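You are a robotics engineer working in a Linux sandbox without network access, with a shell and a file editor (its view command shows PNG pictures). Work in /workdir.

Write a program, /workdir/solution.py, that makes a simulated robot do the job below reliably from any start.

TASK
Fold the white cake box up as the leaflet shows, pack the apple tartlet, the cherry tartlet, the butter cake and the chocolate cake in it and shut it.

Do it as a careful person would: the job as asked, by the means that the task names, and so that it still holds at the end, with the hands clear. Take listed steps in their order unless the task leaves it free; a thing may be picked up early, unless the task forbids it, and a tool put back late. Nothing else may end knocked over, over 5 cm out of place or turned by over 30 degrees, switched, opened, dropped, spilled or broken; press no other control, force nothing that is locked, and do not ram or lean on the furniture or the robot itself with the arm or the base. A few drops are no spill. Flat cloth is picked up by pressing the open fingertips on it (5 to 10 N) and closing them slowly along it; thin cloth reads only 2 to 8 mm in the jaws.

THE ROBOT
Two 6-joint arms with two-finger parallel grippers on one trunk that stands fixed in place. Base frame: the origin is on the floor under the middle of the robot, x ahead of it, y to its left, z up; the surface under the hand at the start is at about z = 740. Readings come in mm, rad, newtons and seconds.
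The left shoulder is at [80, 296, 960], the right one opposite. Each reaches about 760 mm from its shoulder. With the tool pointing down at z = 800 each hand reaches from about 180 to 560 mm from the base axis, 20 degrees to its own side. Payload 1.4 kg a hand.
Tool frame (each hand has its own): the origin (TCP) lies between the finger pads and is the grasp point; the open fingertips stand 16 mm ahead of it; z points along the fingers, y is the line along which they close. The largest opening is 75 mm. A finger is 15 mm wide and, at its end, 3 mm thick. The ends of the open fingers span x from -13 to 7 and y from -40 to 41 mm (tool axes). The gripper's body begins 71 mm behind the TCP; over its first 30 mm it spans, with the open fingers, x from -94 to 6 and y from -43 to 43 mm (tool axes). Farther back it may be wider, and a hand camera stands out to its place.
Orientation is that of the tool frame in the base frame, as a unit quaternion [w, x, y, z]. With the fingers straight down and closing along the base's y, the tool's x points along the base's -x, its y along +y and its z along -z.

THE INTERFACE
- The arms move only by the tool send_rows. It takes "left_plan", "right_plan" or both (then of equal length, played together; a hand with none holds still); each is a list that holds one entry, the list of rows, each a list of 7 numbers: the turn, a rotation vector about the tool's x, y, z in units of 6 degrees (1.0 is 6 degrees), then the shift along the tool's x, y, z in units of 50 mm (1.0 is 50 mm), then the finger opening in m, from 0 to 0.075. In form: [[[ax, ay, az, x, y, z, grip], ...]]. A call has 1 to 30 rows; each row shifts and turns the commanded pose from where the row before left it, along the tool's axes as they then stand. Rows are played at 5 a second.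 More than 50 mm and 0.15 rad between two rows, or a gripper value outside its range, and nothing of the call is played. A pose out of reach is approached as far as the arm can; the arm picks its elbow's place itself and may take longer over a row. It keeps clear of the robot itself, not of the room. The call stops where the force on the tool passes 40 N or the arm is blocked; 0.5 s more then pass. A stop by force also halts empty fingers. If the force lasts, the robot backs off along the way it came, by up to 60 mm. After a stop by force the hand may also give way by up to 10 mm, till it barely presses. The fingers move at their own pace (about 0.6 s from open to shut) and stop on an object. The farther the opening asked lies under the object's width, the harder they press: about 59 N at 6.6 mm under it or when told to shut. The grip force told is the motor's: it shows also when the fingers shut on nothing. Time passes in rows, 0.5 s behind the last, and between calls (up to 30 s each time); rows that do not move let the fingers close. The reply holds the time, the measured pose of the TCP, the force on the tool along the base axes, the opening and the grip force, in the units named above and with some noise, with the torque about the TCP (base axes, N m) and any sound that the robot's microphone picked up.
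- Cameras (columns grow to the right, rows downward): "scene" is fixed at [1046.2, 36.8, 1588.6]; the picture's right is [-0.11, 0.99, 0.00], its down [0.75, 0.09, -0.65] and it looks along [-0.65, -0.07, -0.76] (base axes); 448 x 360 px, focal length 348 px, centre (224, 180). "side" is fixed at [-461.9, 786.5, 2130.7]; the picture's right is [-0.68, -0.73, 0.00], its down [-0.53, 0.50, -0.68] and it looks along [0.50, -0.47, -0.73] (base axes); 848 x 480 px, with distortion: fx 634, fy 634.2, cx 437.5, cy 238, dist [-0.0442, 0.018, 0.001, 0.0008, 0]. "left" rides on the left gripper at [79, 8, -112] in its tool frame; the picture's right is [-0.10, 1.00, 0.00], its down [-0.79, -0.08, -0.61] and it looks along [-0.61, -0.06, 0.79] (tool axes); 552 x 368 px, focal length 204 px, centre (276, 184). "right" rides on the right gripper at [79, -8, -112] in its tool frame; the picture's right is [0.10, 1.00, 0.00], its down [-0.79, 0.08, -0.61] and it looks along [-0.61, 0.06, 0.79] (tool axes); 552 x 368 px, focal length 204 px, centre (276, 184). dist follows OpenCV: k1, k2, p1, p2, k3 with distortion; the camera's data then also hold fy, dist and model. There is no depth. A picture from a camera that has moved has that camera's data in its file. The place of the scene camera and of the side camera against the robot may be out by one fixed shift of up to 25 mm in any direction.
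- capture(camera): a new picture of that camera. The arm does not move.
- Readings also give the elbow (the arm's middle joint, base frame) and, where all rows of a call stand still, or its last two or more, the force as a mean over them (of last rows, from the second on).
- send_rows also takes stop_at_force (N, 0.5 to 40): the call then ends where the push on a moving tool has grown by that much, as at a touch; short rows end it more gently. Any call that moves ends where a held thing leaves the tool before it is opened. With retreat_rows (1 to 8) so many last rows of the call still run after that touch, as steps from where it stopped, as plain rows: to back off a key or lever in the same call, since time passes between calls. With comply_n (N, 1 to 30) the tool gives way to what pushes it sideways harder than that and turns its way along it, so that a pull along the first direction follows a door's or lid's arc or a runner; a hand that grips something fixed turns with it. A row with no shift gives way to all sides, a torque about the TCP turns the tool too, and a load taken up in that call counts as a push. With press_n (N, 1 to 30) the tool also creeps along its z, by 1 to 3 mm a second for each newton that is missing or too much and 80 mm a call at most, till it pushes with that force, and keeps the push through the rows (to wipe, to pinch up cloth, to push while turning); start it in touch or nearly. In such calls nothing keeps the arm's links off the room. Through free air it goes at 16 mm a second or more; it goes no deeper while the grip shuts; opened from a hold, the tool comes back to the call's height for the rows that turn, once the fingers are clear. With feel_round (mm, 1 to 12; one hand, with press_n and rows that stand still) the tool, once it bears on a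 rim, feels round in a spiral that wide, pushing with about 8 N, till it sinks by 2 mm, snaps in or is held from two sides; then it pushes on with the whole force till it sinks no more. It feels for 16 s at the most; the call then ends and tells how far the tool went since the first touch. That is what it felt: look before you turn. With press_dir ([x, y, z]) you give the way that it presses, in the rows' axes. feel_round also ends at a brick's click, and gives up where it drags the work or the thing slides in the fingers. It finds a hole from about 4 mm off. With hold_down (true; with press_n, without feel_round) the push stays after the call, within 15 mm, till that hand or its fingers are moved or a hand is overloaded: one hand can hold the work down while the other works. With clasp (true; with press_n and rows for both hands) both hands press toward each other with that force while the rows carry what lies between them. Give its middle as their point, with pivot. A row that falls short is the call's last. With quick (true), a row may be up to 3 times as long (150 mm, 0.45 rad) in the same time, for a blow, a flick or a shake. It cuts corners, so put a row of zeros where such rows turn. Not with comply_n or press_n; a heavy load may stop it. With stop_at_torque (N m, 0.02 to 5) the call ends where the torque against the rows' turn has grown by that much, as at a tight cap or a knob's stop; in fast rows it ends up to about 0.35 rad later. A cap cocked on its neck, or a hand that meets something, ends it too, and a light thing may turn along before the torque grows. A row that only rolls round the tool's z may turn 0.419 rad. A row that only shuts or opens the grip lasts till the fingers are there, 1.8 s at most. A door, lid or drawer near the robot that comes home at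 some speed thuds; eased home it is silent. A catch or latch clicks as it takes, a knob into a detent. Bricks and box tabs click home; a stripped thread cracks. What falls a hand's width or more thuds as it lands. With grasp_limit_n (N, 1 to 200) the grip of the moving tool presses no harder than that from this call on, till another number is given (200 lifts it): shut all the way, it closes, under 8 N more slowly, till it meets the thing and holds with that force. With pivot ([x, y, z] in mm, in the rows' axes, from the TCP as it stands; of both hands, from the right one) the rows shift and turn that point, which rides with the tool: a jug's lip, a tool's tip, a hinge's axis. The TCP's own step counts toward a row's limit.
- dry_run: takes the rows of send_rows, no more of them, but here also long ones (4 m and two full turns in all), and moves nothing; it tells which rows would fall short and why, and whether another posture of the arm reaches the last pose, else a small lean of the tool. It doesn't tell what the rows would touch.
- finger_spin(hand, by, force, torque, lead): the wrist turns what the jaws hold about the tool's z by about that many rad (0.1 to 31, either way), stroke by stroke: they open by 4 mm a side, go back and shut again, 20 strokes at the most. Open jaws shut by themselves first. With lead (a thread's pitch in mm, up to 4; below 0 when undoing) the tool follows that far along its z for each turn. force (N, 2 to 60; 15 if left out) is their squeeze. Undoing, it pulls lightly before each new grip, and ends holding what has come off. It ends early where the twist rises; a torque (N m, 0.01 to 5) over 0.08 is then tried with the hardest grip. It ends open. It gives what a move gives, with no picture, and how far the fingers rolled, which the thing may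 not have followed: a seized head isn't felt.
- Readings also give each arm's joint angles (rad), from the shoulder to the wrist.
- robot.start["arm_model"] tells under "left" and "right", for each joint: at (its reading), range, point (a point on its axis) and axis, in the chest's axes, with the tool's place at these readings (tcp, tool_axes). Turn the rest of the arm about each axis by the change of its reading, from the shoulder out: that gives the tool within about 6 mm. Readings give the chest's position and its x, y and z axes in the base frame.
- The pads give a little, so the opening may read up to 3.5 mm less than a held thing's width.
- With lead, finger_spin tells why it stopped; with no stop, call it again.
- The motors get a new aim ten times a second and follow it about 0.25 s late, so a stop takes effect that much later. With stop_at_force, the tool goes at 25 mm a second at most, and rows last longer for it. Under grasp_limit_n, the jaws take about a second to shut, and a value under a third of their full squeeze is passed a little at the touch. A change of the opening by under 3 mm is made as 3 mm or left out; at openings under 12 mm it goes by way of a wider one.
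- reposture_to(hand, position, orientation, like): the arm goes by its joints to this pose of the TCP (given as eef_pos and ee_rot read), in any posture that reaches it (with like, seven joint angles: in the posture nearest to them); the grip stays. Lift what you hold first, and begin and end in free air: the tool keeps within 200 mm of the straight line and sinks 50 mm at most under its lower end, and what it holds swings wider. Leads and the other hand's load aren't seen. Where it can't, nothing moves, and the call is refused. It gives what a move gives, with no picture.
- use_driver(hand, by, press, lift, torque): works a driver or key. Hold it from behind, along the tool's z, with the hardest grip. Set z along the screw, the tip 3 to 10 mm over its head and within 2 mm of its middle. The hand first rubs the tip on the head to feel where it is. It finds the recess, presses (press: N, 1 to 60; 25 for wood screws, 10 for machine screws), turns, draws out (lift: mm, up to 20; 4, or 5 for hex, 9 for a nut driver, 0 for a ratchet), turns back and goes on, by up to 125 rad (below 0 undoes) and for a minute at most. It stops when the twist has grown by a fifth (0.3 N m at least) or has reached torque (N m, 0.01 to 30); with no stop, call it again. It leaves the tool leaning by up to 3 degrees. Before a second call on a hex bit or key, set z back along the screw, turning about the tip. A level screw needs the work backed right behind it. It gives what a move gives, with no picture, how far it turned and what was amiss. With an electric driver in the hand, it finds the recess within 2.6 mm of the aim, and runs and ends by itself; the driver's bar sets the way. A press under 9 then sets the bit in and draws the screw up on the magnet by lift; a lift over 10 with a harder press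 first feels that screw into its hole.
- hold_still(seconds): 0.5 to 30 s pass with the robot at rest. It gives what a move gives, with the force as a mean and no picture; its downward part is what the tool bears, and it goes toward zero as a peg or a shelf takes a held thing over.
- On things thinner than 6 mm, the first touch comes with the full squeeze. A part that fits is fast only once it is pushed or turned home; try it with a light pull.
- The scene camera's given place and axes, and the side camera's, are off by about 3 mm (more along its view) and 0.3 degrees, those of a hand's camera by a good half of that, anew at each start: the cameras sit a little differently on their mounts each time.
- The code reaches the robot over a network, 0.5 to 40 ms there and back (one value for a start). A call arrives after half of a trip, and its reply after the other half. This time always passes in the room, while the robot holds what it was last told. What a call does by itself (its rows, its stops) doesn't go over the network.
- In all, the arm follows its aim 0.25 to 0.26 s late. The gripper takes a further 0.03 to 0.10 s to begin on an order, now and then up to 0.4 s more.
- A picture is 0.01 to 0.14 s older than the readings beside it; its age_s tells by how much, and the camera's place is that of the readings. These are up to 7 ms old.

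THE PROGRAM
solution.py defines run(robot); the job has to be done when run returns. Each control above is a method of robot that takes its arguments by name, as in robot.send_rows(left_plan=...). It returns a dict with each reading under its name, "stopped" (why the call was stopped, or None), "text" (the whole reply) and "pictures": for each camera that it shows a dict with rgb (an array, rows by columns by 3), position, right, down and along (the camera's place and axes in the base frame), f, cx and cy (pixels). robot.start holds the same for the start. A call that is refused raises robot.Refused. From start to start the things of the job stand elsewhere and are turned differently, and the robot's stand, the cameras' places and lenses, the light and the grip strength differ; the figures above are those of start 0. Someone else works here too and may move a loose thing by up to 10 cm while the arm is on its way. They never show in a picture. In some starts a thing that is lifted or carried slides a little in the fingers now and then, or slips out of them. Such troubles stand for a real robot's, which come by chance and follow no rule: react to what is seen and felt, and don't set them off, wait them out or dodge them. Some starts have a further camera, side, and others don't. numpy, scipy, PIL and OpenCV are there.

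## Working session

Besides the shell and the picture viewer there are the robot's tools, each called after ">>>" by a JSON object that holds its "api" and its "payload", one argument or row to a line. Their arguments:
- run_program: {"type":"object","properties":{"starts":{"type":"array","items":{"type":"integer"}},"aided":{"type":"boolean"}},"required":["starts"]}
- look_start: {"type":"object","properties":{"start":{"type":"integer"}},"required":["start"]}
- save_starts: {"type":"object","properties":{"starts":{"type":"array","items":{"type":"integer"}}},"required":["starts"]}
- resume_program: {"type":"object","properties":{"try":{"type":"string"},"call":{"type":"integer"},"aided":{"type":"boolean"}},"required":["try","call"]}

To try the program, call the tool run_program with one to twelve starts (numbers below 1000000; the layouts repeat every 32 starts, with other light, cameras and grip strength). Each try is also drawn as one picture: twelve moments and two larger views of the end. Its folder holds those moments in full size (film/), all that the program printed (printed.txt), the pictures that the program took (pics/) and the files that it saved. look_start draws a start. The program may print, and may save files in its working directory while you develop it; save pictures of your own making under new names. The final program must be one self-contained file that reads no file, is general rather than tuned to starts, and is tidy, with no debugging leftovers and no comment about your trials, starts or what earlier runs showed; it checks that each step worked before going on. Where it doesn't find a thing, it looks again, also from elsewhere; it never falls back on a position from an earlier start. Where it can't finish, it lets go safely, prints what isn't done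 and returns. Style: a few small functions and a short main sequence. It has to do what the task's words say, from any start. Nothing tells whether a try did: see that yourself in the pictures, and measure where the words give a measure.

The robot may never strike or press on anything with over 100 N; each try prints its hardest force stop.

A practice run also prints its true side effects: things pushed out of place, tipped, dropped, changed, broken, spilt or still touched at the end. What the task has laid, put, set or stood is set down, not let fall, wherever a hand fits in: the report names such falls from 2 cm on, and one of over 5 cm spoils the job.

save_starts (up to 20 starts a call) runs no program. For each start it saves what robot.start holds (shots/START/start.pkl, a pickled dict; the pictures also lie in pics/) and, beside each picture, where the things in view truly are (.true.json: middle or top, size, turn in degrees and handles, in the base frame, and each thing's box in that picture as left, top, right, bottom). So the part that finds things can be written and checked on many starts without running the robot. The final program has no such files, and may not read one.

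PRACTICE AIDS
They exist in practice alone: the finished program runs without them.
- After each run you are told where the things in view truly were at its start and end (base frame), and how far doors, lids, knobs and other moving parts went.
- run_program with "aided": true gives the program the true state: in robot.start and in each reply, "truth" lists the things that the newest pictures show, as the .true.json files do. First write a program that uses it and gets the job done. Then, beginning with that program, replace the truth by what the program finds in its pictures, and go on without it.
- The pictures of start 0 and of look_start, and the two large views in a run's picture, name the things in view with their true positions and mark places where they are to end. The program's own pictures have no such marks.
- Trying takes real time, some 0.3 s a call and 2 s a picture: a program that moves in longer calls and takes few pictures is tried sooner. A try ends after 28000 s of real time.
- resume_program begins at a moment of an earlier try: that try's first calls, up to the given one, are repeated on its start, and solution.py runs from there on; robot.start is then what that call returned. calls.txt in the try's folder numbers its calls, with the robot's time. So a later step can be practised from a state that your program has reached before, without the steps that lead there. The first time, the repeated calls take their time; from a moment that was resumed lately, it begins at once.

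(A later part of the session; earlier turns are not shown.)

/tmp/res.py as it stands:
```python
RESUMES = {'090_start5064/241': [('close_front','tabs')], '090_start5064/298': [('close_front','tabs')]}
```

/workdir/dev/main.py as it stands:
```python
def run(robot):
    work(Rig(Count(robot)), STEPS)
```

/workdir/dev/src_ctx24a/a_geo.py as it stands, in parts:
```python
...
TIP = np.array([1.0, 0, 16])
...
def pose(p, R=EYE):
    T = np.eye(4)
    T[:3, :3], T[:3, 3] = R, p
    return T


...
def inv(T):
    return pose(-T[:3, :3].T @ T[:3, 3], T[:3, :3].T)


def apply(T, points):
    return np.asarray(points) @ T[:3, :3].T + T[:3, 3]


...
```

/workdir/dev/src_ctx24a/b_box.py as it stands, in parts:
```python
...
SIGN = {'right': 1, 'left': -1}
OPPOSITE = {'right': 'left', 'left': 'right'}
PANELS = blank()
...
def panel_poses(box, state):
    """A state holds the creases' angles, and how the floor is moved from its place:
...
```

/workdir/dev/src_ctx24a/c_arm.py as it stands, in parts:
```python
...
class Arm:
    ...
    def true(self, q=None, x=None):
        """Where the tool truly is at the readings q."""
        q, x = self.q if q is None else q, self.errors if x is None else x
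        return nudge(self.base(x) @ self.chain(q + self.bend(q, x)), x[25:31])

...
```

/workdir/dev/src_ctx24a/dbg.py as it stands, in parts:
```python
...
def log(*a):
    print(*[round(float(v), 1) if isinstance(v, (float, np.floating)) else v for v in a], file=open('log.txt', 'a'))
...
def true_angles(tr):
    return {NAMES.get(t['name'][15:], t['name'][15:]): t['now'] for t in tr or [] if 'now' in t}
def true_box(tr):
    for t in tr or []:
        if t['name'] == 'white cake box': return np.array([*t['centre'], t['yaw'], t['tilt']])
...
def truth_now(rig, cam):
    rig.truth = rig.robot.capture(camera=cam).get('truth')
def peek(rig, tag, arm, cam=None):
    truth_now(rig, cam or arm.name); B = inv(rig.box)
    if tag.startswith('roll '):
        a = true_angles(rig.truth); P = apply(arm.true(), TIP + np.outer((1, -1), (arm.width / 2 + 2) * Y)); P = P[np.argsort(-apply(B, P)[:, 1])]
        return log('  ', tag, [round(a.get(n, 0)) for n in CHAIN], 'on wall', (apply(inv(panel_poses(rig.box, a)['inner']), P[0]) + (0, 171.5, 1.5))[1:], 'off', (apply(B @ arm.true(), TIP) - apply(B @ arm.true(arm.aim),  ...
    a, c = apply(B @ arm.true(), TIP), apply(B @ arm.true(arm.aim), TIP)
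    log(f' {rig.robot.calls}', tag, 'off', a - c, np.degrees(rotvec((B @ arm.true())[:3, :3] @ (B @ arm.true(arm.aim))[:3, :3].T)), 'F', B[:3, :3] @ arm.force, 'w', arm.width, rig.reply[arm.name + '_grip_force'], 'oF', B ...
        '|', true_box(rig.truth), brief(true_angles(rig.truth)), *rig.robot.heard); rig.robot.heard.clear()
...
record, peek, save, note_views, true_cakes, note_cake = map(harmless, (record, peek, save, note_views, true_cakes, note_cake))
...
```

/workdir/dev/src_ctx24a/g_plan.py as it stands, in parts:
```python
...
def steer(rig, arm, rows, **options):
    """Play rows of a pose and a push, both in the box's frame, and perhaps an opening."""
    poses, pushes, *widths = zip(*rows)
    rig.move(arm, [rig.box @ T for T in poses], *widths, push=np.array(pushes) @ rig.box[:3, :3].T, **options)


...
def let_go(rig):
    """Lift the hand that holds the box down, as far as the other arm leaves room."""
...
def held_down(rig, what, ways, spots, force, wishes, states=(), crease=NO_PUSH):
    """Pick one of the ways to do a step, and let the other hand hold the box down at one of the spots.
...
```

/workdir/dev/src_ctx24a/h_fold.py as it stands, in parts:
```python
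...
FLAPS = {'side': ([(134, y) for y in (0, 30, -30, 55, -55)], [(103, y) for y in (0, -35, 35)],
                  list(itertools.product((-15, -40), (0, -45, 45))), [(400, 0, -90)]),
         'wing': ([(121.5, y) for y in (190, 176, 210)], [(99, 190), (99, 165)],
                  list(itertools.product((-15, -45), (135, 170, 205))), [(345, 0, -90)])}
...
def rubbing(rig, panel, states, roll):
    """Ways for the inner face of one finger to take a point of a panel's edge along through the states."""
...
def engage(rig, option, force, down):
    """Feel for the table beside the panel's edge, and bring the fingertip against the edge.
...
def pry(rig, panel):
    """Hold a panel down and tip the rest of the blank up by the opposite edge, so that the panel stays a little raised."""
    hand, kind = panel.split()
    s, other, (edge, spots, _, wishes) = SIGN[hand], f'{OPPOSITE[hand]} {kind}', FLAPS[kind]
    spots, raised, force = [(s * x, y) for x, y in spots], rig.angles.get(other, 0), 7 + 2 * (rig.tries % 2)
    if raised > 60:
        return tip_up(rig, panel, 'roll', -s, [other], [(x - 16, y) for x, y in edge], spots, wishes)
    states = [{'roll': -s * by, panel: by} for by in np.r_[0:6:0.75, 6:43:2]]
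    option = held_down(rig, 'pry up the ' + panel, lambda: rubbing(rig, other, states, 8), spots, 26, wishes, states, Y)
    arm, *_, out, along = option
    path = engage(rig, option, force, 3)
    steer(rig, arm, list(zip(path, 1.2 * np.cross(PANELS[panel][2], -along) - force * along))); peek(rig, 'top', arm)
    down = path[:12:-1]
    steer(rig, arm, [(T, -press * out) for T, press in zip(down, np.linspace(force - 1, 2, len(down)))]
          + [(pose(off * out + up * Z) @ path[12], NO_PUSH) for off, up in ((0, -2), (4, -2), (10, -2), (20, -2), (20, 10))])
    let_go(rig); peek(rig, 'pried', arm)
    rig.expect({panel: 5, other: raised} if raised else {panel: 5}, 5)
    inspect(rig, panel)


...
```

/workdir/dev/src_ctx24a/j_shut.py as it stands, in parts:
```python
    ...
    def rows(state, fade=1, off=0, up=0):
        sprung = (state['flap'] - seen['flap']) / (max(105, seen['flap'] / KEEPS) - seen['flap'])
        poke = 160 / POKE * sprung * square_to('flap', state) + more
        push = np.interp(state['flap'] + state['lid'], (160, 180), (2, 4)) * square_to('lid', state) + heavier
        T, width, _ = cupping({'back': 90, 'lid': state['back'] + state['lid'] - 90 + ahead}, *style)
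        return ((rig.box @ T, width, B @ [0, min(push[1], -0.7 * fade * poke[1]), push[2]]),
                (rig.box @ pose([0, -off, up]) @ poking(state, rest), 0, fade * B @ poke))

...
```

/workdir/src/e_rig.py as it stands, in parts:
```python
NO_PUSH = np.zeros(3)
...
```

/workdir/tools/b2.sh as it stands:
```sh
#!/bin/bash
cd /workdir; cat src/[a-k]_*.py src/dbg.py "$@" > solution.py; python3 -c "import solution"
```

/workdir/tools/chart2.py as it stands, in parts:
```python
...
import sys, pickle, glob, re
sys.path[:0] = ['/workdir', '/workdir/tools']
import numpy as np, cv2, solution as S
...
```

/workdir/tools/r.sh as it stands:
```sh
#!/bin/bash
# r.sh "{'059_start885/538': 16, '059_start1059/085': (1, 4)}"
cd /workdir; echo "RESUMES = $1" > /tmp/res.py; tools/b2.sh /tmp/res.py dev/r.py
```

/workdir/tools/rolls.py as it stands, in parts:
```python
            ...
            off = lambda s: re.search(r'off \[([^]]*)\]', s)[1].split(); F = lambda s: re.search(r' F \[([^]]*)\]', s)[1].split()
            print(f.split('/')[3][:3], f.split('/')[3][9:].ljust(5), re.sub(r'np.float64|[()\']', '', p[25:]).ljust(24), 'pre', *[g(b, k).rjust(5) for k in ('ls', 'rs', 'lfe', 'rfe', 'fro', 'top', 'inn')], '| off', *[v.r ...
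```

```bash
cd /workdir; cat dev/r.py; python3 - <<'E'
import sys
sys.path.insert(0,'/workdir/tools'); from ed import *
E
cat > dev/pry_probe.py <<'E'
def probe(rig, arm, panel, rows):
    s = SIGN[panel.split()[0]]; other = OPPOSITE[panel.split()[0]] + ' ' + panel.split()[1]
    for k in range(0, len(rows), 3):
        steer(rig, arm, rows[k:k + 3]); truth_now(rig, 'scene'); a = true_angles(rig.truth); truth_now(rig, arm.name); a.update(true_angles(rig.truth))
        by = a.get(panel, 0); F = panel_poses(rig.box, {'roll': -s * by, panel: by, other: a.get(other, 0)})[other]
        T = arm.true(); P = apply(inv(F), apply(T, TIP + np.outer((1, -1), arm.width / 2 * Y))); P = P[np.argmax(abs(P[:, 0]))]
        B = inv(rig.box)
        log('   probe', k, 'by', by, 'other', a.get(other, 0), 'tip on panel', P, 'off', apply(B @ T, TIP) - apply(B @ arm.true(arm.aim), TIP), 'F', B[:3, :3] @ arm.force, true_box(rig.truth))
E
cp src/h_fold.py /tmp/h_fold.keep
python3 - <<'E'
import sys
sys.path.insert(0,'/workdir/tools'); from ed import *
sub('h_fold',"    steer(rig, arm, list(zip(path, 1.2 * np.cross(PANELS[panel][2], -along) - force * along))); peek(rig, 'top', arm)","    probe(rig, arm, panel, list(zip(path, 1.2 * np.cross(PANELS[panel][2], -along) - force * along))); peek(rig, 'top', arm)")
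E
echo "RESUMES = {'097_start5146/289': 10}" > /tmp/res.py; tools/b2.sh /tmp/res.py dev/pry_probe.py dev/r.py; cp /tmp/h_fold.keep src/h_fold.py
```

```text
def run(robot):
    def misfit(f):
        d = pickle.load(open('/workdir/runs/' + f + '.pkl', 'rb'))
        return sum(np.linalg.norm(a['read'][:3, 3] - robot.start[a['name'] + '_eef_pos']) for a in d['arms'])
    f = min(RESUMES, key=misfit); only = RESUMES[f]; log('RESUMED', f, misfit(f))
    rig = load(robot, f)
    if isinstance(only, list):
        for action, part in only:
            log('STEP', action, part); globals()[action](rig, part); save(rig, action)
    else:
        work(rig, STEPS[slice(*only)] if isinstance(only, tuple) else STEPS[only:])
```

>>> {"api": "resume_program", "payload": {
  "try": "097_start5146",
  "call": 289,
  "aided": true
}}

```text
start 5146: the program ran to its end; ended at 1388 s after 497 calls; force stops 0; side effects: none; picture: runs/098_start5146/film.png
truly, at the start (base frame, mm): white cake box middle [358.0, 48.0, 741.0], turned 161.0 degrees; apple tartlet middle [350.0, 440.0, 757.0], turned -156.0 degrees; white cake box inside top [358.0, 47.0, 743.0], turned 161.0 degrees; cherry tartlet middle [386.0, 361.0, 757.0], turned -116.0 degrees; butter cake middle [530.0, -313.0, 757.0], turned -178.0 degrees; chocolate cake middle [446.0, -332.0, 757.0], turned -138.0 degrees; white cake box right front ear middle [286.0, 178.0, 741.0], turned to -0.0 degrees (shut 90.0, open 0.0); white cake box right side middle [254.0, 84.0, 741.0], turned to 0.0 degrees (shut 90.0, open 0.0); white cake box front wall middle [390.0, 141.0, 741.0], turned to -0.0 degrees (shut 90.0, open 0.0); white cake box wall top middle [398.0, 167.0, 741.0], turned to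 -0.0 degrees (shut 90.0, open 0.0); white cake box inner wall middle [407.0, 192.0, 741.0], turned to 0.0 degrees (shut 90.0, open 0.0); white cake box lid flap middle [269.0, -215.0, 741.0], turned to 0.0 degrees (shut 90.0, open 0.0); white cake box right back ear middle [223.0, -8.0, 741.0], turned to 0.0 degrees (shut 90.0, open 0.0); cake board middle [488.0, -323.0, 744.0], turned 102.0 degrees; white cake box back wall middle [327.0, -44.0, 741.0], turned to -0.0 degrees (shut 90.0, open 0.0); white cake box left front ear middle [494.0, 108.0, 741.0], turned to -0.0 degrees (shut 90.0, open 0.0)
truly, at the end (base frame, mm): white cake box middle [455.0, 3.0, 741.0], turned 0.0 degrees; apple tartlet middle [425.0, 30.0, 752.0], turned 120.0 degrees; white cake box inside top [455.0, 5.0, 743.0], turned 0.0 degrees; butter cake middle [490.0, 34.0, 752.0], turned -127.0 degrees; chocolate cake middle [489.0, -26.0, 752.0], turned -72.0 degrees; tartlet board middle [368.0, 401.0, 744.0], turned -156.0 degrees; cake board middle [488.0, -323.0, 744.0], turned 102.0 degrees; white cake box left front ear middle [396.0, -67.0, 765.0], turned to 89.6 degrees (shut 90.0, open 0.0); white cake box left back ear middle [395.0, 75.0, 765.0], turned to 89.4 degrees (shut 90.0, open 0.0); white cake box wall top middle [454.0, -68.0, 789.0], turned to 88.9 degrees (shut 90.0, open 0.0); white cake box front wall middle [454.0, -71.0, 765.0], turned to 89.4 degrees (shut 90.0, open 0.0); white cake box back wall middle [455.0, 78.0, 765.0], turned to 87.4 degrees (shut 90.0, open 0.0); white cake box inner wall middle [454.0, -65.0, 765.0], turned to 91.5 degrees (shut 90.0, open 0.0); white cake box lid flap middle [454.0, -60.0, 767.0], turned to 84.6 degrees (shut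 90.0, open 0.0); white cake box right front ear middle [511.0, -68.0, 765.0], turned to 89.6 degrees (shut 90.0, open 0.0); white cake box left lid wing middle [374.0, 8.0, 769.0], turned to 93.0 degrees (shut 90.0, open 0.0)
truly, parts that move: white cake box right front ear turns from 90 (shut) to 0 (open) degrees: -0 at the start, -19.4 to 156 on the way, 89.6 at the end; white cake box right side turns from 90 (shut) to 0 (open) degrees: 0 at the start, 0 to 145 on the way, 89.6 at the end; white cake box front wall turns from 90 (shut) to 0 (open) degrees: -0 at the start, -8.5 to 92.4 on the way, 89.4 at the end; white cake box wall top turns from 90 (shut) to 0 (open) degrees: -0 at the start, -0.2 to 97.4 on the way, 88.9 at the end; white cake box inner wall turns from 90 (shut) to 0 (open) degrees: 0 at the start, 0 to 108.6 on the way, 91.5 at the end; white cake box lid flap turns from 90 (shut) to 0 (open) degrees: 0 at the start, -4.1 to 114.6 on the way, 84.6 at the end; white cake box right back ear turns from 90 (shut) to 0 (open) degrees: 0 at the start, -24.7 to 155.4 on the way, 89.4 at the end; white cake box back wall turns from 90 (shut) to 0 (open) degrees: -0 at the start, -5.3 to 90.6 on the way, 87.4 at the end
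```

```bash
cd /workdir; ls runs | tail -3; diff src/h_fold.py /tmp/h_fold.keep && echo "src restored"; awk '/STEP pry right wing/{f=1} /STEP bend right wing/{f=0} f' runs/098_start5146/log.txt | grep -a "STEP\|probe\|edge off\|top off\|TROUBLE" | sed 's/oF.*|/|/; s/np.float64//; s/\] [lb][ba].*/]/' | cut -c1-190
```

```text
097_start5191
097_start5200
098_start5146
src restored
STEP pry right wing 561.4
 309 edge off [ 2.7 -6.7  1. ] [-0.9 -0.1 -0.2] F [-6.1  0.6  3.2] w 45.8 2.9 | [337.   5. 742. -89.   0.]
   probe 0 by 0.3 other 1.2 tip on panel [-119.5  170.6    0.5] off [ 2.5 -5.4 -1.9] F [-7.1 -2.  -1.3] [337.   5. 742. -89.   0.]
   probe 3 by 2.3 other 1.2 tip on panel [-119.7  170.3    0.8] off [ 2.3 -5.7 -2.5] F [-5.4 -1.1 -0.9] [337.   5. 745. -89.   2.]
   probe 6 by 3.9 other 1.2 tip on panel [-119.2  169.9    1. ] off [ 2.5 -6.1 -4.7] F [-5.9 -0.1 -2. ] [337.   5. 748. -89.   4.]
   probe 9 by 9.4 other 2.3 tip on panel [-119.9  169.6    3.4] off [ 1.6 -6.3 -3.5] F [-7.4 -2.  -1. ] [336.   3. 757. -89.  10.]
   probe 12 by 14.0 other 3.5 tip on panel [-119.9  169.3    5.7] off [ 0.9 -6.7 -5.5] F [-7.  -2.4 -0.4] [336.   1. 765. -89.  16.]
   probe 15 by -0.0 other 1.0 tip on panel [-68.6 164.5  81.9] off [ 36.9 -12.6  -0.1] F [ 0.7 -0.8 -0.3] [336.   5. 742. -89.   0.]
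   probe 18 by -0.0 other 1.0 tip on panel [-56.8 171.1 105.8] off [39.2 -5.8  4.8] F [-1.4 -4.4 -0.9] [336.   5. 742. -89.   0.]
   probe 21 by -0.0 other 1.0 tip on panel [-47.3 167.7 117.8] off [37.3 -9.1 -2. ] F [-0.3 -0.5 -0.6] [336.   5. 742. -89.   0.]
   probe 24 by -0.0 other 1.0 tip on panel [-36.9 166.2 131.7] off [ 34.4 -10.6  -5.5] F [-1.8 -2.8 -0.8] [336.   5. 742. -89.   0.]
 337 top off [ 34.4 -10.6  -5.5] [-0.9 -5.6 -2.3] F [-1.8 -2.8 -0.8] w 45.4 0.1 | [336.   5. 742. -89.   0.]
TROUBLE only 0.9
STEP pry right wing 631.5
 358 edge off [ 3.8 -6.1  1.3] [-0.6 -0.7 -0.4] F [-9.3 -1.1  4.5] w 45.6 3.7 | [335.   6. 742. -90.   0.]
   probe 0 by 0.0 other 0.7 tip on panel [-118.   171.2    1.5] off [ 4.1 -4.9 -2.3] F [-8.9  0.2 -0.3] [335.   6. 742. -90.   0.]
   probe 3 by 1.9 other 0.7 tip on panel [-118.   171.     1.6] off [ 3.7 -5.1 -3.6] F [-8.9 -0.5 -1.4] [335.   6. 745. -90.   2.]
   probe 6 by 3.8 other 1.0 tip on panel [-118.3  171.     2.5] off [ 3.4 -5.1 -3.8] F [-7.9 -0.7 -0.7] [335.   6. 748. -90.   4.]
   probe 9 by 9.2 other 2.4 tip on panel [-118.4  170.3    4.5] off [ 3.1 -5.8 -3.4] F [-9.3 -2.9 -0.1] [334.   4. 757. -90.  10.]
   probe 12 by -0.0 other 1.2 tip on panel [-59.3 164.9  62.7] off [ 53.3 -12.5   1.8] F [ 0.4  1.3 -1.1] [335.   6. 742. -90.   0.]
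   probe 15 by -0.0 other 1.2 tip on panel [-53.5 168.3  82.2] off [51.8 -9.1  0.9] F [-0.6 -1.4  0. ] [335.   6. 742. -90.   0.]
   probe 18 by -0.0 other 1.2 tip on panel [-46.2 167.6 100.9] off [49.8 -9.7  0. ] F [-0.6 -1.5 -0.7] [335.   6. 742. -90.   0.]
   probe 21 by -0.0 other 1.2 tip on panel [-39.7 165.8 114.1] off [ 44.9 -11.3  -5.6] F [-1.6 -2.7 -1.2] [335.   6. 742. -90.   0.]
   probe 24 by -0.0 other 1.2 tip on panel [-29.8 164.6 125.6] off [ 41.6 -12.3 -11.8] F [-3.  -4.4  0. ] [335.   6. 742. -90.   0.]
 386 top off [ 41.6 -12.3 -11.8] [-1.5 -6.5 -2.7] F [-3.  -4.4  0. ] w 45.1 0.1 | [335.   6. 742. -90.   0.]
TROUBLE only 1.5
STEP pry right wing 695.7
 408 edge off [ 2.8 -2.3  0.9] [-0.8 -0.1 -0.2] F [-6.2 -0.   2.9] w 45.6 3.0 | [335.   6. 742. -90.   0.]
   probe 0 by 0.0 other 1.1 tip on panel [-119.   174.4    1.4] off [ 3.  -1.5 -3.2] F [-6.6 -0.9 -0.5] [335.   6. 742. -90.   0.]
   probe 3 by 2.5 other 1.1 tip on panel [-118.9  175.3    1.8] off [ 3.  -0.7 -2. ] F [-6.2 -2.4 -0.8] [335.   7. 746. -90.   3.]
   probe 6 by 3.8 other 1.1 tip on panel [-119.1  175.3    3.1] off [ 2.6 -0.7 -4.2] F [-7.5 -0.5 -1.2] [335.   6. 748. -90.   4.]
   probe 9 by 9.2 other 1.4 tip on panel [-119.4  174.4    5.4] off [ 2.1 -1.6 -4. ] F [-6.8 -0.8 -1.2] [335.   5. 757. -90.  10.]
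   probe 12 by 15.1 other 2.9 tip on panel [-119.8  173.9    7.6] off [ 2.4 -2.2 -1.3] F [-6.3 -2.  -0.3] [335.   2. 767. -90.  17.]
   probe 15 by 20.0 other 3.8 tip on panel [-120.3  173.4    9.1] off [ 1.3 -2.6 -3.1] F [-7.2 -0.7 -0.4] [335.  -1. 774. -90.  22.]
   probe 18 by 25.7 other 3.8 tip on panel [-120.6  173.    11.1] off [ 1.4 -3.1 -2.3] F [-6.1 -0.5  1.5] [334.  -5. 783. -90.  29.]
   probe 21 by 36.1 other 3.7 tip on panel [-111.5  174.1    2.9] off [12.5 -2.2 -1.6] F [-5.7 -4.1 -0.2] [334. -14. 797. -90.  40.]
   probe 24 by 43.6 other 3.7 tip on panel [-105.2  174.8    1.8] off [19.1 -1.4 -4. ] F [-4.9 -4.4  0. ] [334. -22. 805. -90.  48.]
 436 top off [19.1 -1.4 -4. ] [-0.3 -2.9 -0.8] F [-4.9 -4.4  0. ] w 45.1 1.1 | [334. -22. 805. -90.  48.]
STEP pry left wing 757.8
 455 edge off [-3.  -5.1  1. ] [-0.8 -0.1  0.3] F [ 8.  -5.2  3.9] w 45.1 2.7 | [335.   8. 742. -91.   0.]
   probe 0 by -0.0 other 9.1 tip on panel [117.3 171.5  -3.7] off [-3.1 -4.5 -3.1] F [ 6.2 -1.   0.5] [335.   8. 742. -91.   0.]
   probe 3 by -0.0 other 16.4 tip on panel [117.2 171.3  -3.3] off [-3.3 -4.7 -6.3] F [ 5.3 -0.4 -1.4] [335.   8. 742. -91.   0.]
   probe 6 by 0.5 other 25.9 tip on panel [116.7 171.3  -2.7] off [-4.8 -4.7 -6.5] F [ 7.6 -1.9  0.1] [335.   8. 742. -91.   1.]
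   probe 9 by 4.6 other 30.5 tip on panel [117.6 171.1   0.2] off [-4.8 -5.  -8.3] F [ 5.4 -0.  -1.1] [335.   9. 749. -91.   5.]
   probe 12 by 10.2 other 33.7 tip on panel [118.3 170.5   2.8] off [-5.6 -5.5 -6.3] F [ 4.8  2.3 -0.3] [334.  10. 759. -91.  11.]
   probe 15 by 15.1 other 36.2 tip on panel [118.9 170.1   4.1] off [-4.8 -6.  -8.2] F [ 6.1 -3.4  0.4] [334.  12. 767. -91.  17.]
   probe 18 by 20.9 other 38.5 tip on panel [120.  169.8   6.3] off [-5.8 -6.3 -6.6] F [ 6.1 -3.6  0.6] [334.  16. 776. -91.  23.]
   probe 21 by 25.5 other 38.5 tip on panel [120.3 169.2   7.5] off [ -2.8  -6.7 -10.4] F [ 6.2 -3.4  1.6] [334.  19. 782. -91.  28.]
   probe 24 by 30.9 other 38.5 tip on panel [119.8 169.2   8.8] off [ -1.3  -6.8 -12.5] F [ 6.2 -3.5  0.5] [334.  24. 790. -91.  34.]
 483 top off [ -1.3  -6.8 -12.5] [-1.9 -0.2  0.5] F [ 6.2 -3.5  0.5] w 45.1 2.0 | [334.  24. 790. -91.  34.]
```

```bash
cd /workdir; cat > dev/pry_test.py <<'E'
def pry_test(rig, panel):
    hand, kind = panel.split()
    s, other, (edge, spots, _, wishes) = SIGN[hand], f'{OPPOSITE[hand]} {kind}', FLAPS[kind]
    spots = [(s * x, y) for x, y in spots]
    bys = np.r_[0:6:0.75, 6:43:2]
    states = [{'roll': -s * by, panel: by} for by in bys]
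    option = held_down(rig, 'pry up the ' + panel, lambda: rubbing(rig, other, states, 8), spots, 26, wishes, states, Y)
    arm, *_, out, along = option
    for name, ks, force, dy, lift in VARIANTS:
        o = list(option); o[3], o[4] = pose(dy * Y) @ option[3], [pose(dy * Y) @ T for T in option[4]]
        path = engage(rig, o, force, 3)
        push = lift * np.cross(PANELS[panel][2], -along) - force * along
        steer(rig, arm, [(path[k], push[k]) for k in ks])
        truth_now(rig, 'scene'); a = true_angles(rig.truth); truth_now(rig, arm.name); a.update(true_angles(rig.truth))
        by = a.get(panel, 0); F = panel_poses(rig.box, {'roll': -s * by, panel: by, other: a.get(other, 0)})[other]
        T = arm.true(); P = apply(inv(F), apply(T, TIP + np.outer((1, -1), arm.width / 2 * Y))); P = P[np.argmax(abs(P[:, 0]))]
        log('   probe', name, force, dy, lift, 'by', by, 'other', a.get(other, 0), 'tip on panel', P, true_box(rig.truth))
        down = path[15:7:-1]
        steer(rig, arm, [(T, -press * out) for T, press in zip(down, np.linspace(force - 1, 2, len(down)))]
              + [(pose(off * out + up * Z) @ path[8], NO_PUSH) for off, up in ((0, -2), (4, -2), (10, -2), (20, -2), (20, 10))])
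    let_go(rig)
SLOW, MID, FAST, RUSH = list(range(16)), [0, 2, 4, 6, 8, 9, 10, 11, 12, 13, 14, 15], [0, 3, 6, 9, 11, 13, 15], [4, 9, 12, 15]
VARIANTS = [(n, k, f, dy, 1.2) for dy in (0, 10) for f in (7, 9) for n, k in (('slow', SLOW), ('mid', MID), ('fast', FAST), ('rush', RUSH))]
E
echo "RESUMES = {'097_start5146/289': [('pry_test', 'right wing')]}" > /tmp/res.py; tools/b2.sh /tmp/res.py dev/pry_test.py dev/r.py
```

```text
(no output)
```

>>> {"api": "resume_program", "payload": {
  "try": "097_start5146",
  "call": 289,
  "aided": true
}}

```text
start 5146: the program ran to its end; ended at 773 s after 162 calls; force stops 0; side effects: none; picture: runs/099_start5146/film.png
truly, at the start (base frame, mm): white cake box middle [358.0, 48.0, 741.0], turned 161.0 degrees; apple tartlet middle [350.0, 440.0, 757.0], turned -156.0 degrees; white cake box inside top [358.0, 47.0, 743.0], turned 161.0 degrees; cherry tartlet middle [386.0, 361.0, 757.0], turned -116.0 degrees; butter cake middle [530.0, -313.0, 757.0], turned -178.0 degrees; chocolate cake middle [446.0, -332.0, 757.0], turned -138.0 degrees; white cake box right front ear middle [286.0, 178.0, 741.0], turned to -0.0 degrees (shut 90.0, open 0.0); white cake box right side middle [254.0, 84.0, 741.0], turned to 0.0 degrees (shut 90.0, open 0.0); white cake box front wall middle [390.0, 141.0, 741.0], turned to -0.0 degrees (shut 90.0, open 0.0); white cake box wall top middle [398.0, 167.0, 741.0], turned to -0.0 degrees (shut 90.0, open 0.0); white cake box inner wall middle [407.0, 192.0, 741.0], turned to 0.0 degrees (shut 90.0, open 0.0); white cake box lid flap middle [269.0, -215.0, 741.0], turned to 0.0 degrees (shut 90.0, open 0.0); white cake box right back ear middle [223.0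, -8.0, 741.0], turned to 0.0 degrees (shut 90.0, open 0.0); cake board middle [488.0, -323.0, 744.0], turned 102.0 degrees; white cake box back wall middle [327.0, -44.0, 741.0], turned to -0.0 degrees (shut 90.0, open 0.0); white cake box left front ear middle [494.0, 108.0, 741.0], turned to -0.0 degrees (shut 90.0, open 0.0)
truly, at the end (base frame, mm): white cake box middle [332.0, 0.0, 742.0], turned -89.0 degrees; apple tartlet middle [350.0, 440.0, 757.0], turned -156.0 degrees; white cake box inside top [334.0, 0.0, 743.0], turned -89.0 degrees; cherry tartlet middle [386.0, 361.0, 757.0], turned -116.0 degrees; butter cake middle [530.0, -313.0, 757.0], turned -178.0 degrees; chocolate cake middle [446.0, -332.0, 757.0], turned -138.0 degrees; white cake box left lid wing middle [523.0, 105.0, 742.0], turned to 1.3 degrees (shut 90.0, open 0.0); white cake box right lid wing middle [528.0, -95.0, 743.0], turned to 3.4 degrees (shut 90.0, open 0.0); white cake box lid middle [523.0, 5.0, 741.0], turned to 0.0 degrees (shut 90.0, open 0.0); white cake box left back ear middle [403.0, 62.0, 765.0], turned to 87.7 degrees (shut 90.0, open 0.0); white cake box right back ear middle [404.0, -58.0, 765.0], turned to 91.2 degrees (shut 90.0, open 0.0); white cake box lid flap middle [611.0, 7.0, 742.0], turned to 0.3 degrees (shut 90.0, open 0.0); white cake box back wall middle [430.0, 2.0, 742.0], turned to -0.0 degrees (shut 90.0, open 0.0); white cake box left side middle [330.0, 87.0, 765.0], turned to 89.1 degrees (shut 90.0, open 0.0); white cake box right side middle [334.0, -86.0, 765.0], turned to 90.0 degrees (shut 90.0, open 0.0); cake board middle [488.0, -323.0, 744.0], turned 102.0 degrees
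truly, parts that move: white cake box right front ear turns from 90 (shut) to 0 (open) degrees: -0 at the start, -0 to -0 on the way, -0 at the end; white cake box right side turns from 90 (shut) to 0 (open) degrees: 0 at the start, 0 to 90.1 on the way, 90 at the end; white cake box front wall turns from 90 (shut) to 0 (open) degrees: -0 at the start, -0 to 89.4 on the way, 89.4 at the end; white cake box wall top turns from 90 (shut) to 0 (open) degrees: -0 at the start, -0 to 88.8 on the way, 88.8 at the end; white cake box inner wall turns from 90 (shut) to 0 (open) degrees: 0 at the start, 0 to 90.3 on the way, 90.3 at the end; white cake box lid flap turns from 90 (shut) to 0 (open) degrees: 0 at the start, 0 to 0.4 on the way, 0.3 at the end; white cake box right back ear turns from 90 (shut) to 0 (open) degrees: 0 at the start, 0 to 91.2 on the way, 91.2 at the end; white cake box back wall turns from 90 (shut) to 0 (open) degrees: -0 at the start, -0.8 to -0 on the way, -0 at the end
```

```bash
cd /workdir; d=$(ls -d runs/* | tail -1); echo $d; grep -a "probe\|edge off\|TROUBLE" $d/log.txt | sed 's/oF.*//' | cut -c1-150
```

```text
runs/099_start5146
 309 edge off [ 2.7 -5.3  1.4] [-0.5 -0.5 -0.4] F [-7.5 -3.1  4.7] w 45.8 3.3 
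   probe slow 7 0 1.2 by 15.4 other 3.7 tip on panel [-119.8  170.5    6.9] [336.   0. 767. -89.  17.]
 318 edge off [ 3.2 -5.6  1.7] [-0.4 -0.3 -0.2] F [-7.2 -1.   4. ] w 45.8 2.8 
   probe mid 7 0 1.2 by -0.0 other 1.0 tip on panel [-93.4 169.1  66.4] [337.   5. 742. -89.   0.]
 327 edge off [ 3.4 -5.   1.6] [-0.3 -0.4 -0.3] F [-6.4 -1.6  3.1] w 45.8 2.9 
   probe fast 7 0 1.2 by 15.8 other 3.3 tip on panel [-119.4  170.3    7.7] [336.  -1. 768. -89.  18.]
 336 edge off [ 3.3 -5.7  0.8] [-0.4 -0.4 -0.4] F [-7.7 -2.2  5.5] w 45.8 3.8 
   probe rush 7 0 1.2 by 15.9 other 3.1 tip on panel [-119.8  169.9    6.7] [336.  -1. 768. -89.  18.]
 345 edge off [ 3.8 -4.4  1. ] [-0.2 -0.1 -0.3] F [-8.8 -2.   3.3] w 46.1 3.5 
   probe slow 9 0 1.2 by 15.7 other 2.9 tip on panel [-119.   170.8    6.7] [336.  -1. 767. -89.  17.]
 355 edge off [ 3.8 -0.7  1.3] [-0.2 -0.4  0.1] F [-9.3 -1.8  2.1] w 46.1 3.6 
   probe mid 9 0 1.2 by 16.5 other 2.8 tip on panel [-119.2  174.2    7.2] [335.  -3. 769. -88.  18.]
 364 edge off [4.4 0.1 1.2] [ 0.1 -0.4 -0. ] F [-9.3 -4.   2.9] w 46.1 3.5 
   probe fast 9 0 1.2 by 17.1 other 2.9 tip on panel [-118.9  175.2    7.7] [335.  -3. 769. -88.  19.]
 373 edge off [ 5.3 -1.5  1.5] [-0.1 -0.5 -0. ] F [-9.7 -3.5  3.9] w 46.1 3.8 
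   probe rush 9 0 1.2 by 16.1 other 2.6 tip on panel [-117.9  173.5    8.2] [335.  -3. 768. -88.  18.]
 382 edge off [4.5 0.4 1.1] [ 0.4 -0.3 -0. ] F [-5.4 -2.   4.4] w 45.8 3.0 
   probe slow 7 10 1.2 by 16.9 other 2.6 tip on panel [-118.4  186.     7.2] [335.  -4. 769. -88.  19.]
 391 edge off [ 2.6 -0.8  0.9] [-0.4 -0.4  0.2] F [-7.5 -1.9  2.8] w 45.8 2.6 
   probe mid 7 10 1.2 by 16.2 other 2.4 tip on panel [-120.   184.6    6.3] [335.  -4. 768. -88.  18.]
 400 edge off [ 2.6 -1.6  1.2] [-0.5  0.1 -0. ] F [-7.2 -2.7  3.5] w 45.8 3.3 
   probe fast 7 10 1.2 by 16.8 other 2.6 tip on panel [-119.8  183.1    5.6] [335.  -4. 769. -88.  19.]
 409 edge off [ 2.9 -1.5  0.7] [-0.4 -0.   0. ] F [-6.4 -1.4  3.7] w 45.8 2.6 
   probe rush 7 10 1.2 by 17.0 other 2.6 tip on panel [-119.6  183.9    5.9] [335.  -5. 769. -88.  19.]
 418 edge off [ 3.5 -0.7  1.2] [-0.3 -0.3  0.1] F [-10.2  -2.7   2.5] w 46.1 3.4 
   probe slow 9 10 1.2 by 16.3 other 2.4 tip on panel [-119.5  184.8    6.2] [335.  -5. 768. -88.  18.]
 427 edge off [ 4.  -0.3  1.6] [-0.2 -0.2  0.1] F [-9.2 -2.8  3.5] w 46.1 4.2 
   probe mid 9 10 1.2 by 16.1 other 2.3 tip on panel [-119.1  185.     5.8] [335.  -5. 768. -88.  18.]
 436 edge off [ 4.3 -1.6  0.5] [-0.3 -0.2  0.3] F [-9.1 -3.7  4.1] w 46.1 3.4 
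   probe fast 9 10 1.2 by 16.3 other 2.4 tip on panel [-118.4  184.     5.6] [335.  -5. 768. -88.  18.]
 445 edge off [ 3.4 -0.5  1. ] [0.2 0.1 0. ] F [-8.8 -4.   3.9] w 46.1 3.4 
   probe rush 9 10 1.2 by 15.8 other 2.2 tip on panel [-119.   185.     6.1] [335.  -5. 767. -88.  17.]
```

```bash
cd /workdir; python3 - <<'E'
import sys
sys.path.insert(0,'/workdir/tools'); from ed import *
sub('h_fold',"[(121.5, y) for y in (190, 176, 210)]","[(121.5, y) for y in (194, 185, 210)]")
sub('h_fold',"""    spots, raised, force = [(s * x, y) for x, y in spots], rig.angles.get(other, 0), 7 + 2 * (rig.tries % 2)
""","""    spots, raised = [(s * x, y) for x, y in spots], rig.angles.get(other, 0)
    force = 7 if raised > 5 or rig.tries % 3 == 2 else 9
""")
E
tools/b2.sh dev/main.py; nproc; (time python3 tools/dry.py $(seq 0 31)) 2>&1 | tail -40
```

```text
2
0: ok sim 1328s cpu 20s moves 10 packc:39
1: ok sim 1201s cpu 18s moves 7 
2: ok sim 1209s cpu 16s moves 7 bendw:39
3: ok sim 1200s cpu 19s moves 8 
4: ok sim 1282s cpu 20s moves 11 
5: ok sim 1210s cpu 18s moves 8 pryw:37
6: ok sim 1171s cpu 16s moves 6 
7: ok sim 1221s cpu 18s moves 8 closet:35
8: ok sim 1201s cpu 18s moves 8 
9: ok sim 1193s cpu 20s moves 8 
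10: ok sim 1218s cpu 19s moves 7 pryw:37
11: ok sim 1195s cpu 16s moves 6 bends:37 bends:inspect39
12: ok sim 1202s cpu 20s moves 8 
13: ok sim 1199s cpu 16s moves 6 
14: ok sim 1234s cpu 13s moves 6 tucke:39
15: ok sim 1326s cpu 17s moves 8 bendw:40
16: ok sim 1209s cpu 20s moves 8 
17: ok sim 1193s cpu 21s moves 8 
18: ok sim 1223s cpu 15s moves 7 
19: ok sim 1182s cpu 18s moves 6 
20: ok sim 1155s cpu 17s moves 6 
21: ok sim 1197s cpu 15s moves 6 
22: ok sim 1259s cpu 21s moves 12 
23: ok sim 1204s cpu 15s moves 6 
24: ok sim 1217s cpu 18s moves 7 tucke:37
25: ok sim 1256s cpu 15s moves 7 pryw:37
26: ok sim 1169s cpu 13s moves 6 
27: ok sim 1203s cpu 17s moves 8 
28: ok sim 1181s cpu 15s moves 6 tucke:38
29: ok sim 1219s cpu 22s moves 8 closet:34
30: ok sim 1208s cpu 16s moves 7 
31: ok sim 1318s cpu 32s moves 10 

real	5m0.908s
user	9m19.663s
sys	0m4.468s
```

```bash
cd /workdir; grep -a "SAVED 02[34]" runs/097_start{5155,5164,5200}/log.txt; tools/r.sh "{'097_start5155/023': (0, 2), '097_start5164/024': (0, 2), '097_start5200/024': (0, 2), '097_start5146/289': (10, 14)}"
```

```text
runs/097_start5155/log.txt:SAVED 023 at call 23
runs/097_start5164/log.txt:SAVED 024 at call 24
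runs/097_start5200/log.txt:SAVED 024 at call 24
```

>>> {"api": "resume_program", "payload": {
  "try": "097_start5146",
  "call": 289,
  "aided": true
}}

```text
start 5146: the program ran to its end; ended at 803 s after 115 calls; force stops 0; side effects: none; picture: runs/100_start5146/film.png
truly, at the start (base frame, mm): white cake box middle [358.0, 48.0, 741.0], turned 161.0 degrees; apple tartlet middle [350.0, 440.0, 757.0], turned -156.0 degrees; white cake box inside top [358.0, 47.0, 743.0], turned 161.0 degrees; cherry tartlet middle [386.0, 361.0, 757.0], turned -116.0 degrees; butter cake middle [530.0, -313.0, 757.0], turned -178.0 degrees; chocolate cake middle [446.0, -332.0, 757.0], turned -138.0 degrees; white cake box right front ear middle [286.0, 178.0, 741.0], turned to -0.0 degrees (shut 90.0, open 0.0); white cake box right side middle [254.0, 84.0, 741.0], turned to 0.0 degrees (shut 90.0, open 0.0); white cake box front wall middle [390.0, 141.0, 741.0], turned to -0.0 degrees (shut 90.0, open 0.0); white cake box wall top middle [398.0, 167.0, 741.0], turned to -0.0 degrees (shut 90.0, open 0.0); white cake box inner wall middle [407.0, 192.0, 741.0], turned to 0.0 degrees (shut 90.0, open 0.0); white cake box lid flap middle [269.0, -215.0, 741.0], turned to 0.0 degrees (shut 90.0, open 0.0); white cake box right back ear middle [223.0, -8.0, 741.0], turned to 0.0 degrees (shut 90.0, open 0.0); cake board middle [488.0, -323.0, 744.0], turned 102.0 degrees; white cake box back wall middle [327.0, -44.0, 741.0], turned to -0.0 degrees (shut 90.0, open 0.0); white cake box left front ear middle [494.0, 108.0, 741.0], turned to -0.0 degrees (shut 90.0, open 0.0)
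truly, at the end (base frame, mm): white cake box middle [337.0, 6.0, 742.0], turned -81.0 degrees; apple tartlet middle [350.0, 440.0, 757.0], turned -156.0 degrees; white cake box inside top [338.0, 6.0, 743.0], turned -81.0 degrees; butter cake middle [530.0, -313.0, 757.0], turned -178.0 degrees; chocolate cake middle [446.0, -332.0, 757.0], turned -138.0 degrees; tartlet board middle [368.0, 401.0, 744.0], turned -156.0 degrees; cake board middle [488.0, -323.0, 744.0], turned 102.0 degrees; white cake box left side middle [322.0, 92.0, 765.0], turned to 89.1 degrees (shut 90.0, open 0.0); white cake box right side middle [351.0, -80.0, 765.0], turned to 89.9 degrees (shut 90.0, open 0.0); white cake box left back ear middle [397.0, 77.0, 765.0], turned to 87.8 degrees (shut 90.0, open 0.0); white cake box wall top middle [266.0, -6.0, 789.0], turned to 88.8 degrees (shut 90.0, open 0.0); white cake box left lid wing middle [514.0, 118.0, 759.0], turned to 92.7 degrees (shut 90.0, open 0.0); white cake box right back ear middle [416.0, -42.0, 765.0], turned to 91.2 degrees (shut 90.0, open 0.0); white cake box front wall middle [263.0, -6.0, 765.0], turned to 89.4 degrees (shut 90.0, open 0.0); white cake box inner wall middle [270.0, -5.0, 766.0], turned to 90.4 degrees (shut 90.0, open 0.0)
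truly, parts that move: white cake box right front ear turns from 90 (shut) to 0 (open) degrees: -0 at the start, -0 to 89.6 on the way, 89.6 at the end; white cake box right side turns from 90 (shut) to 0 (open) degrees: 0 at the start, 0 to 89.9 on the way, 89.9 at the end; white cake box front wall turns from 90 (shut) to 0 (open) degrees: -0 at the start, -0 to 89.4 on the way, 89.4 at the end; white cake box wall top turns from 90 (shut) to 0 (open) degrees: -0 at the start, -0 to 88.8 on the way, 88.8 at the end; white cake box inner wall turns from 90 (shut) to 0 (open) degrees: 0 at the start, 0 to 90.4 on the way, 90.4 at the end; white cake box lid flap turns from 90 (shut) to 0 (open) degrees: 0 at the start, 0 to 0.4 on the way, 0.4 at the end; white cake box right back ear turns from 90 (shut) to 0 (open) degrees: 0 at the start, 0 to 91.2 on the way, 91.2 at the end; white cake box back wall turns from 90 (shut) to 0 (open) degrees: -0 at the start, -0.9 to -0 on the way, -0.1 at the end
```

>>> {"api": "resume_program", "payload": {
  "try": "097_start5155",
  "call": 23,
  "aided": true
}}

```text
start 5155: the program ran to its end; ended at 146 s after 38 calls; force stops 0; side effects: none; picture: runs/101_start5155/film.png
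truly, at the start (base frame, mm): white cake box middle [408.0, -87.0, 741.0], turned -67.0 degrees; apple tartlet middle [370.0, 294.0, 757.0], turned 154.0 degrees; white cake box inside top [409.0, -86.0, 743.0], turned -67.0 degrees; cherry tartlet middle [333.0, 216.0, 757.0], turned -166.0 degrees; butter cake middle [507.0, -286.0, 757.0], turned -68.0 degrees; chocolate cake middle [554.0, -359.0, 757.0], turned -28.0 degrees; white cake box left side middle [365.0, 15.0, 741.0], turned to 0.0 degrees (shut 90.0, open 0.0); tartlet board middle [352.0, 255.0, 744.0], turned 154.0 degrees; white cake box left front ear middle [273.0, -24.0, 741.0], turned to -0.0 degrees (shut 90.0, open 0.0); white cake box left back ear middle [455.0, 52.0, 741.0], turned to 0.0 degrees (shut 90.0, open 0.0); white cake box left lid wing middle [548.0, 79.0, 741.0], turned to 0.0 degrees (shut 90.0, open 0.0); white cake box front wall middle [318.0, -125.0, 741.0], turned to -0.0 degrees (shut 90.0, open 0.0); white cake box back wall middle [498.0, -49.0, 741.0], turned to -0.0 degrees (shut 90.0, open 0.0); white cake box wall top middle [293.0, -135.0, 741.0], turned to -0.0 degrees (shut 90.0, open 0.0); white cake box inner wall middle [268.0, -145.0, 741.0], turned to 0.0 degrees (shut 90.0, open 0.0); white cake box lid middle [583.0, -14.0, 741.0], turned to 0.0 degrees (shut 90.0, open 0.0)
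truly, at the end (base frame, mm): white cake box middle [407.0, -87.0, 742.0], turned -67.0 degrees; apple tartlet middle [370.0, 294.0, 757.0], turned 154.0 degrees; white cake box inside top [409.0, -86.0, 743.0], turned -67.0 degrees; cherry tartlet middle [333.0, 216.0, 757.0], turned -166.0 degrees; butter cake middle [507.0, -286.0, 757.0], turned -68.0 degrees; chocolate cake middle [554.0, -359.0, 757.0], turned -28.0 degrees; tartlet board middle [352.0, 255.0, 744.0], turned 154.0 degrees; white cake box right front ear middle [357.0, -226.0, 748.0], turned to -0.0 degrees (shut 90.0, open 0.0); white cake box inner wall middle [268.0, -145.0, 743.0], turned to -0.0 degrees (shut 90.0, open 0.0); white cake box wall top middle [292.0, -135.0, 742.0], turned to -0.0 degrees (shut 90.0, open 0.0); cake board middle [531.0, -323.0, 744.0], turned -148.0 degrees; white cake box right side middle [449.0, -188.0, 748.0], turned to 16.5 degrees (shut 90.0, open 0.0); white cake box front wall middle [317.0, -125.0, 742.0], turned to 0.8 degrees (shut 90.0, open 0.0); white cake box right back ear middle [539.0, -150.0, 748.0], turned to 0.5 degrees (shut 90.0, open 0.0); white cake box left front ear middle [273.0, -24.0, 746.0], turned to 0.0 degrees (shut 90.0, open 0.0); white cake box left back ear middle [455.0, 51.0, 746.0], turned to 0.3 degrees (shut 90.0, open 0.0)
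truly, parts that move: white cake box left side turns from 90 (shut) to 0 (open) degrees: 0 at the start, 0 to 34.2 on the way, 10.7 at the end; white cake box left front ear turns from 90 (shut) to 0 (open) degrees: -0 at the start, -0 to -0 on the way, 0 at the end; white cake box left back ear turns from 90 (shut) to 0 (open) degrees: 0 at the start, 0 to 0.3 on the way, 0.3 at the end; white cake box left lid wing turns from 90 (shut) to 0 (open) degrees: 0 at the start, 0 to 0 on the way, -0 at the end; white cake box front wall turns from 90 (shut) to 0 (open) degrees: -0 at the start, -0 to 3.7 on the way, 0.8 at the end; white cake box back wall turns from 90 (shut) to 0 (open) degrees: -0 at the start, -0 to 11.4 on the way, -0 at the end; white cake box wall top turns from 90 (shut) to 0 (open) degrees: -0 at the start, -0 to -0 on the way, -0 at the end; white cake box inner wall turns from 90 (shut) to 0 (open) degrees: 0 at the start, 0 to 0 on the way, -0 at the end
```

>>> {"api": "resume_program", "payload": {
  "try": "097_start5200",
  "call": 24,
  "aided": true
}}

```text
start 5200: the program ran to its end; ended at 326 s after 106 calls; force stops 0; side effects: none; picture: runs/102_start5200/film.png
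truly, at the start (base frame, mm): white cake box middle [411.0, -59.0, 741.0], turned -57.0 degrees; apple tartlet middle [329.0, 325.0, 757.0], turned -151.0 degrees; white cake box inside top [412.0, -58.0, 743.0], turned -57.0 degrees; cherry tartlet middle [371.0, 250.0, 757.0], turned -111.0 degrees; butter cake middle [403.0, -383.0, 757.0], turned 173.0 degrees; chocolate cake middle [317.0, -388.0, 757.0], turned -147.0 degrees; white cake box left side middle [350.0, 33.0, 741.0], turned to 0.0 degrees (shut 90.0, open 0.0); white cake box left back ear middle [432.0, 86.0, 741.0], turned to 0.0 degrees (shut 90.0, open 0.0); white cake box left front ear middle [267.0, -22.0, 741.0], turned to -0.0 degrees (shut 90.0, open 0.0); tartlet board middle [350.0, 287.0, 744.0], turned -151.0 degrees; white cake box inner wall middle [284.0, -142.0, 741.0], turned to 0.0 degrees (shut 90.0, open 0.0); white cake box wall top middle [307.0, -127.0, 741.0], turned to -0.0 degrees (shut 90.0, open 0.0); white cake box front wall middle [329.0, -112.0, 741.0], turned to -0.0 degrees (shut 90.0, open 0.0); white cake box left lid wing middle [518.0, 131.0, 741.0], turned to 0.0 degrees (shut 90.0, open 0.0); white cake box right front ear middle [387.0, -206.0, 741.0], turned to -0.0 degrees (shut 90.0, open 0.0); white cake box back wall middle [493.0, -5.0, 741.0], turned to -0.0 degrees (shut 90.0, open 0.0)
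truly, at the end (base frame, mm): white cake box middle [405.0, -59.0, 742.0], turned -58.0 degrees; apple tartlet middle [329.0, 325.0, 757.0], turned -151.0 degrees; white cake box inside top [406.0, -58.0, 743.0], turned -58.0 degrees; cherry tartlet middle [371.0, 250.0, 757.0], turned -111.0 degrees; butter cake middle [403.0, -383.0, 757.0], turned 173.0 degrees; chocolate cake middle [317.0, -388.0, 757.0], turned -147.0 degrees; cake board middle [360.0, -385.0, 744.0], turned 93.0 degrees; tartlet board middle [350.0, 287.0, 744.0], turned -151.0 degrees; white cake box right front ear middle [378.0, -204.0, 750.0], turned to -0.1 degrees (shut 90.0, open 0.0); white cake box inner wall middle [277.0, -139.0, 743.0], turned to -0.0 degrees (shut 90.0, open 0.0); white cake box wall top middle [299.0, -125.0, 742.0], turned to -0.1 degrees (shut 90.0, open 0.0); white cake box front wall middle [322.0, -111.0, 742.0], turned to 0.8 degrees (shut 90.0, open 0.0); white cake box right side middle [462.0, -151.0, 751.0], turned to 22.4 degrees (shut 90.0, open 0.0); white cake box left back ear middle [429.0, 85.0, 746.0], turned to 0.5 degrees (shut 90.0, open 0.0); leaflet middle [671.0, -405.0, 873.0], turned -95.0 degrees; white cake box left lid wing middle [516.0, 128.0, 742.0], turned to 1.4 degrees (shut 90.0, open 0.0)
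truly, parts that move: white cake box left side turns from 90 (shut) to 0 (open) degrees: 0 at the start, -0.1 to 33.6 on the way, 10.6 at the end; white cake box left back ear turns from 90 (shut) to 0 (open) degrees: 0 at the start, -0.2 to 0.5 on the way, 0.5 at the end; white cake box left front ear turns from 90 (shut) to 0 (open) degrees: -0 at the start, -0.2 to 0.1 on the way, 0 at the end; white cake box inner wall turns from 90 (shut) to 0 (open) degrees: 0 at the start, 0 to 0 on the way, -0 at the end; white cake box wall top turns from 90 (shut) to 0 (open) degrees: -0 at the start, -0.1 to -0 on the way, -0.1 at the end; white cake box front wall turns from 90 (shut) to 0 (open) degrees: -0 at the start, -0 to 3.4 on the way, 0.8 at the end; white cake box left lid wing turns from 90 (shut) to 0 (open) degrees: 0 at the start, 0 to 3.4 on the way, 1.4 at the end; white cake box right front ear turns from 90 (shut) to 0 (open) degrees: -0 at the start, -0.1 to 0.1 on the way, -0.1 at the end
```

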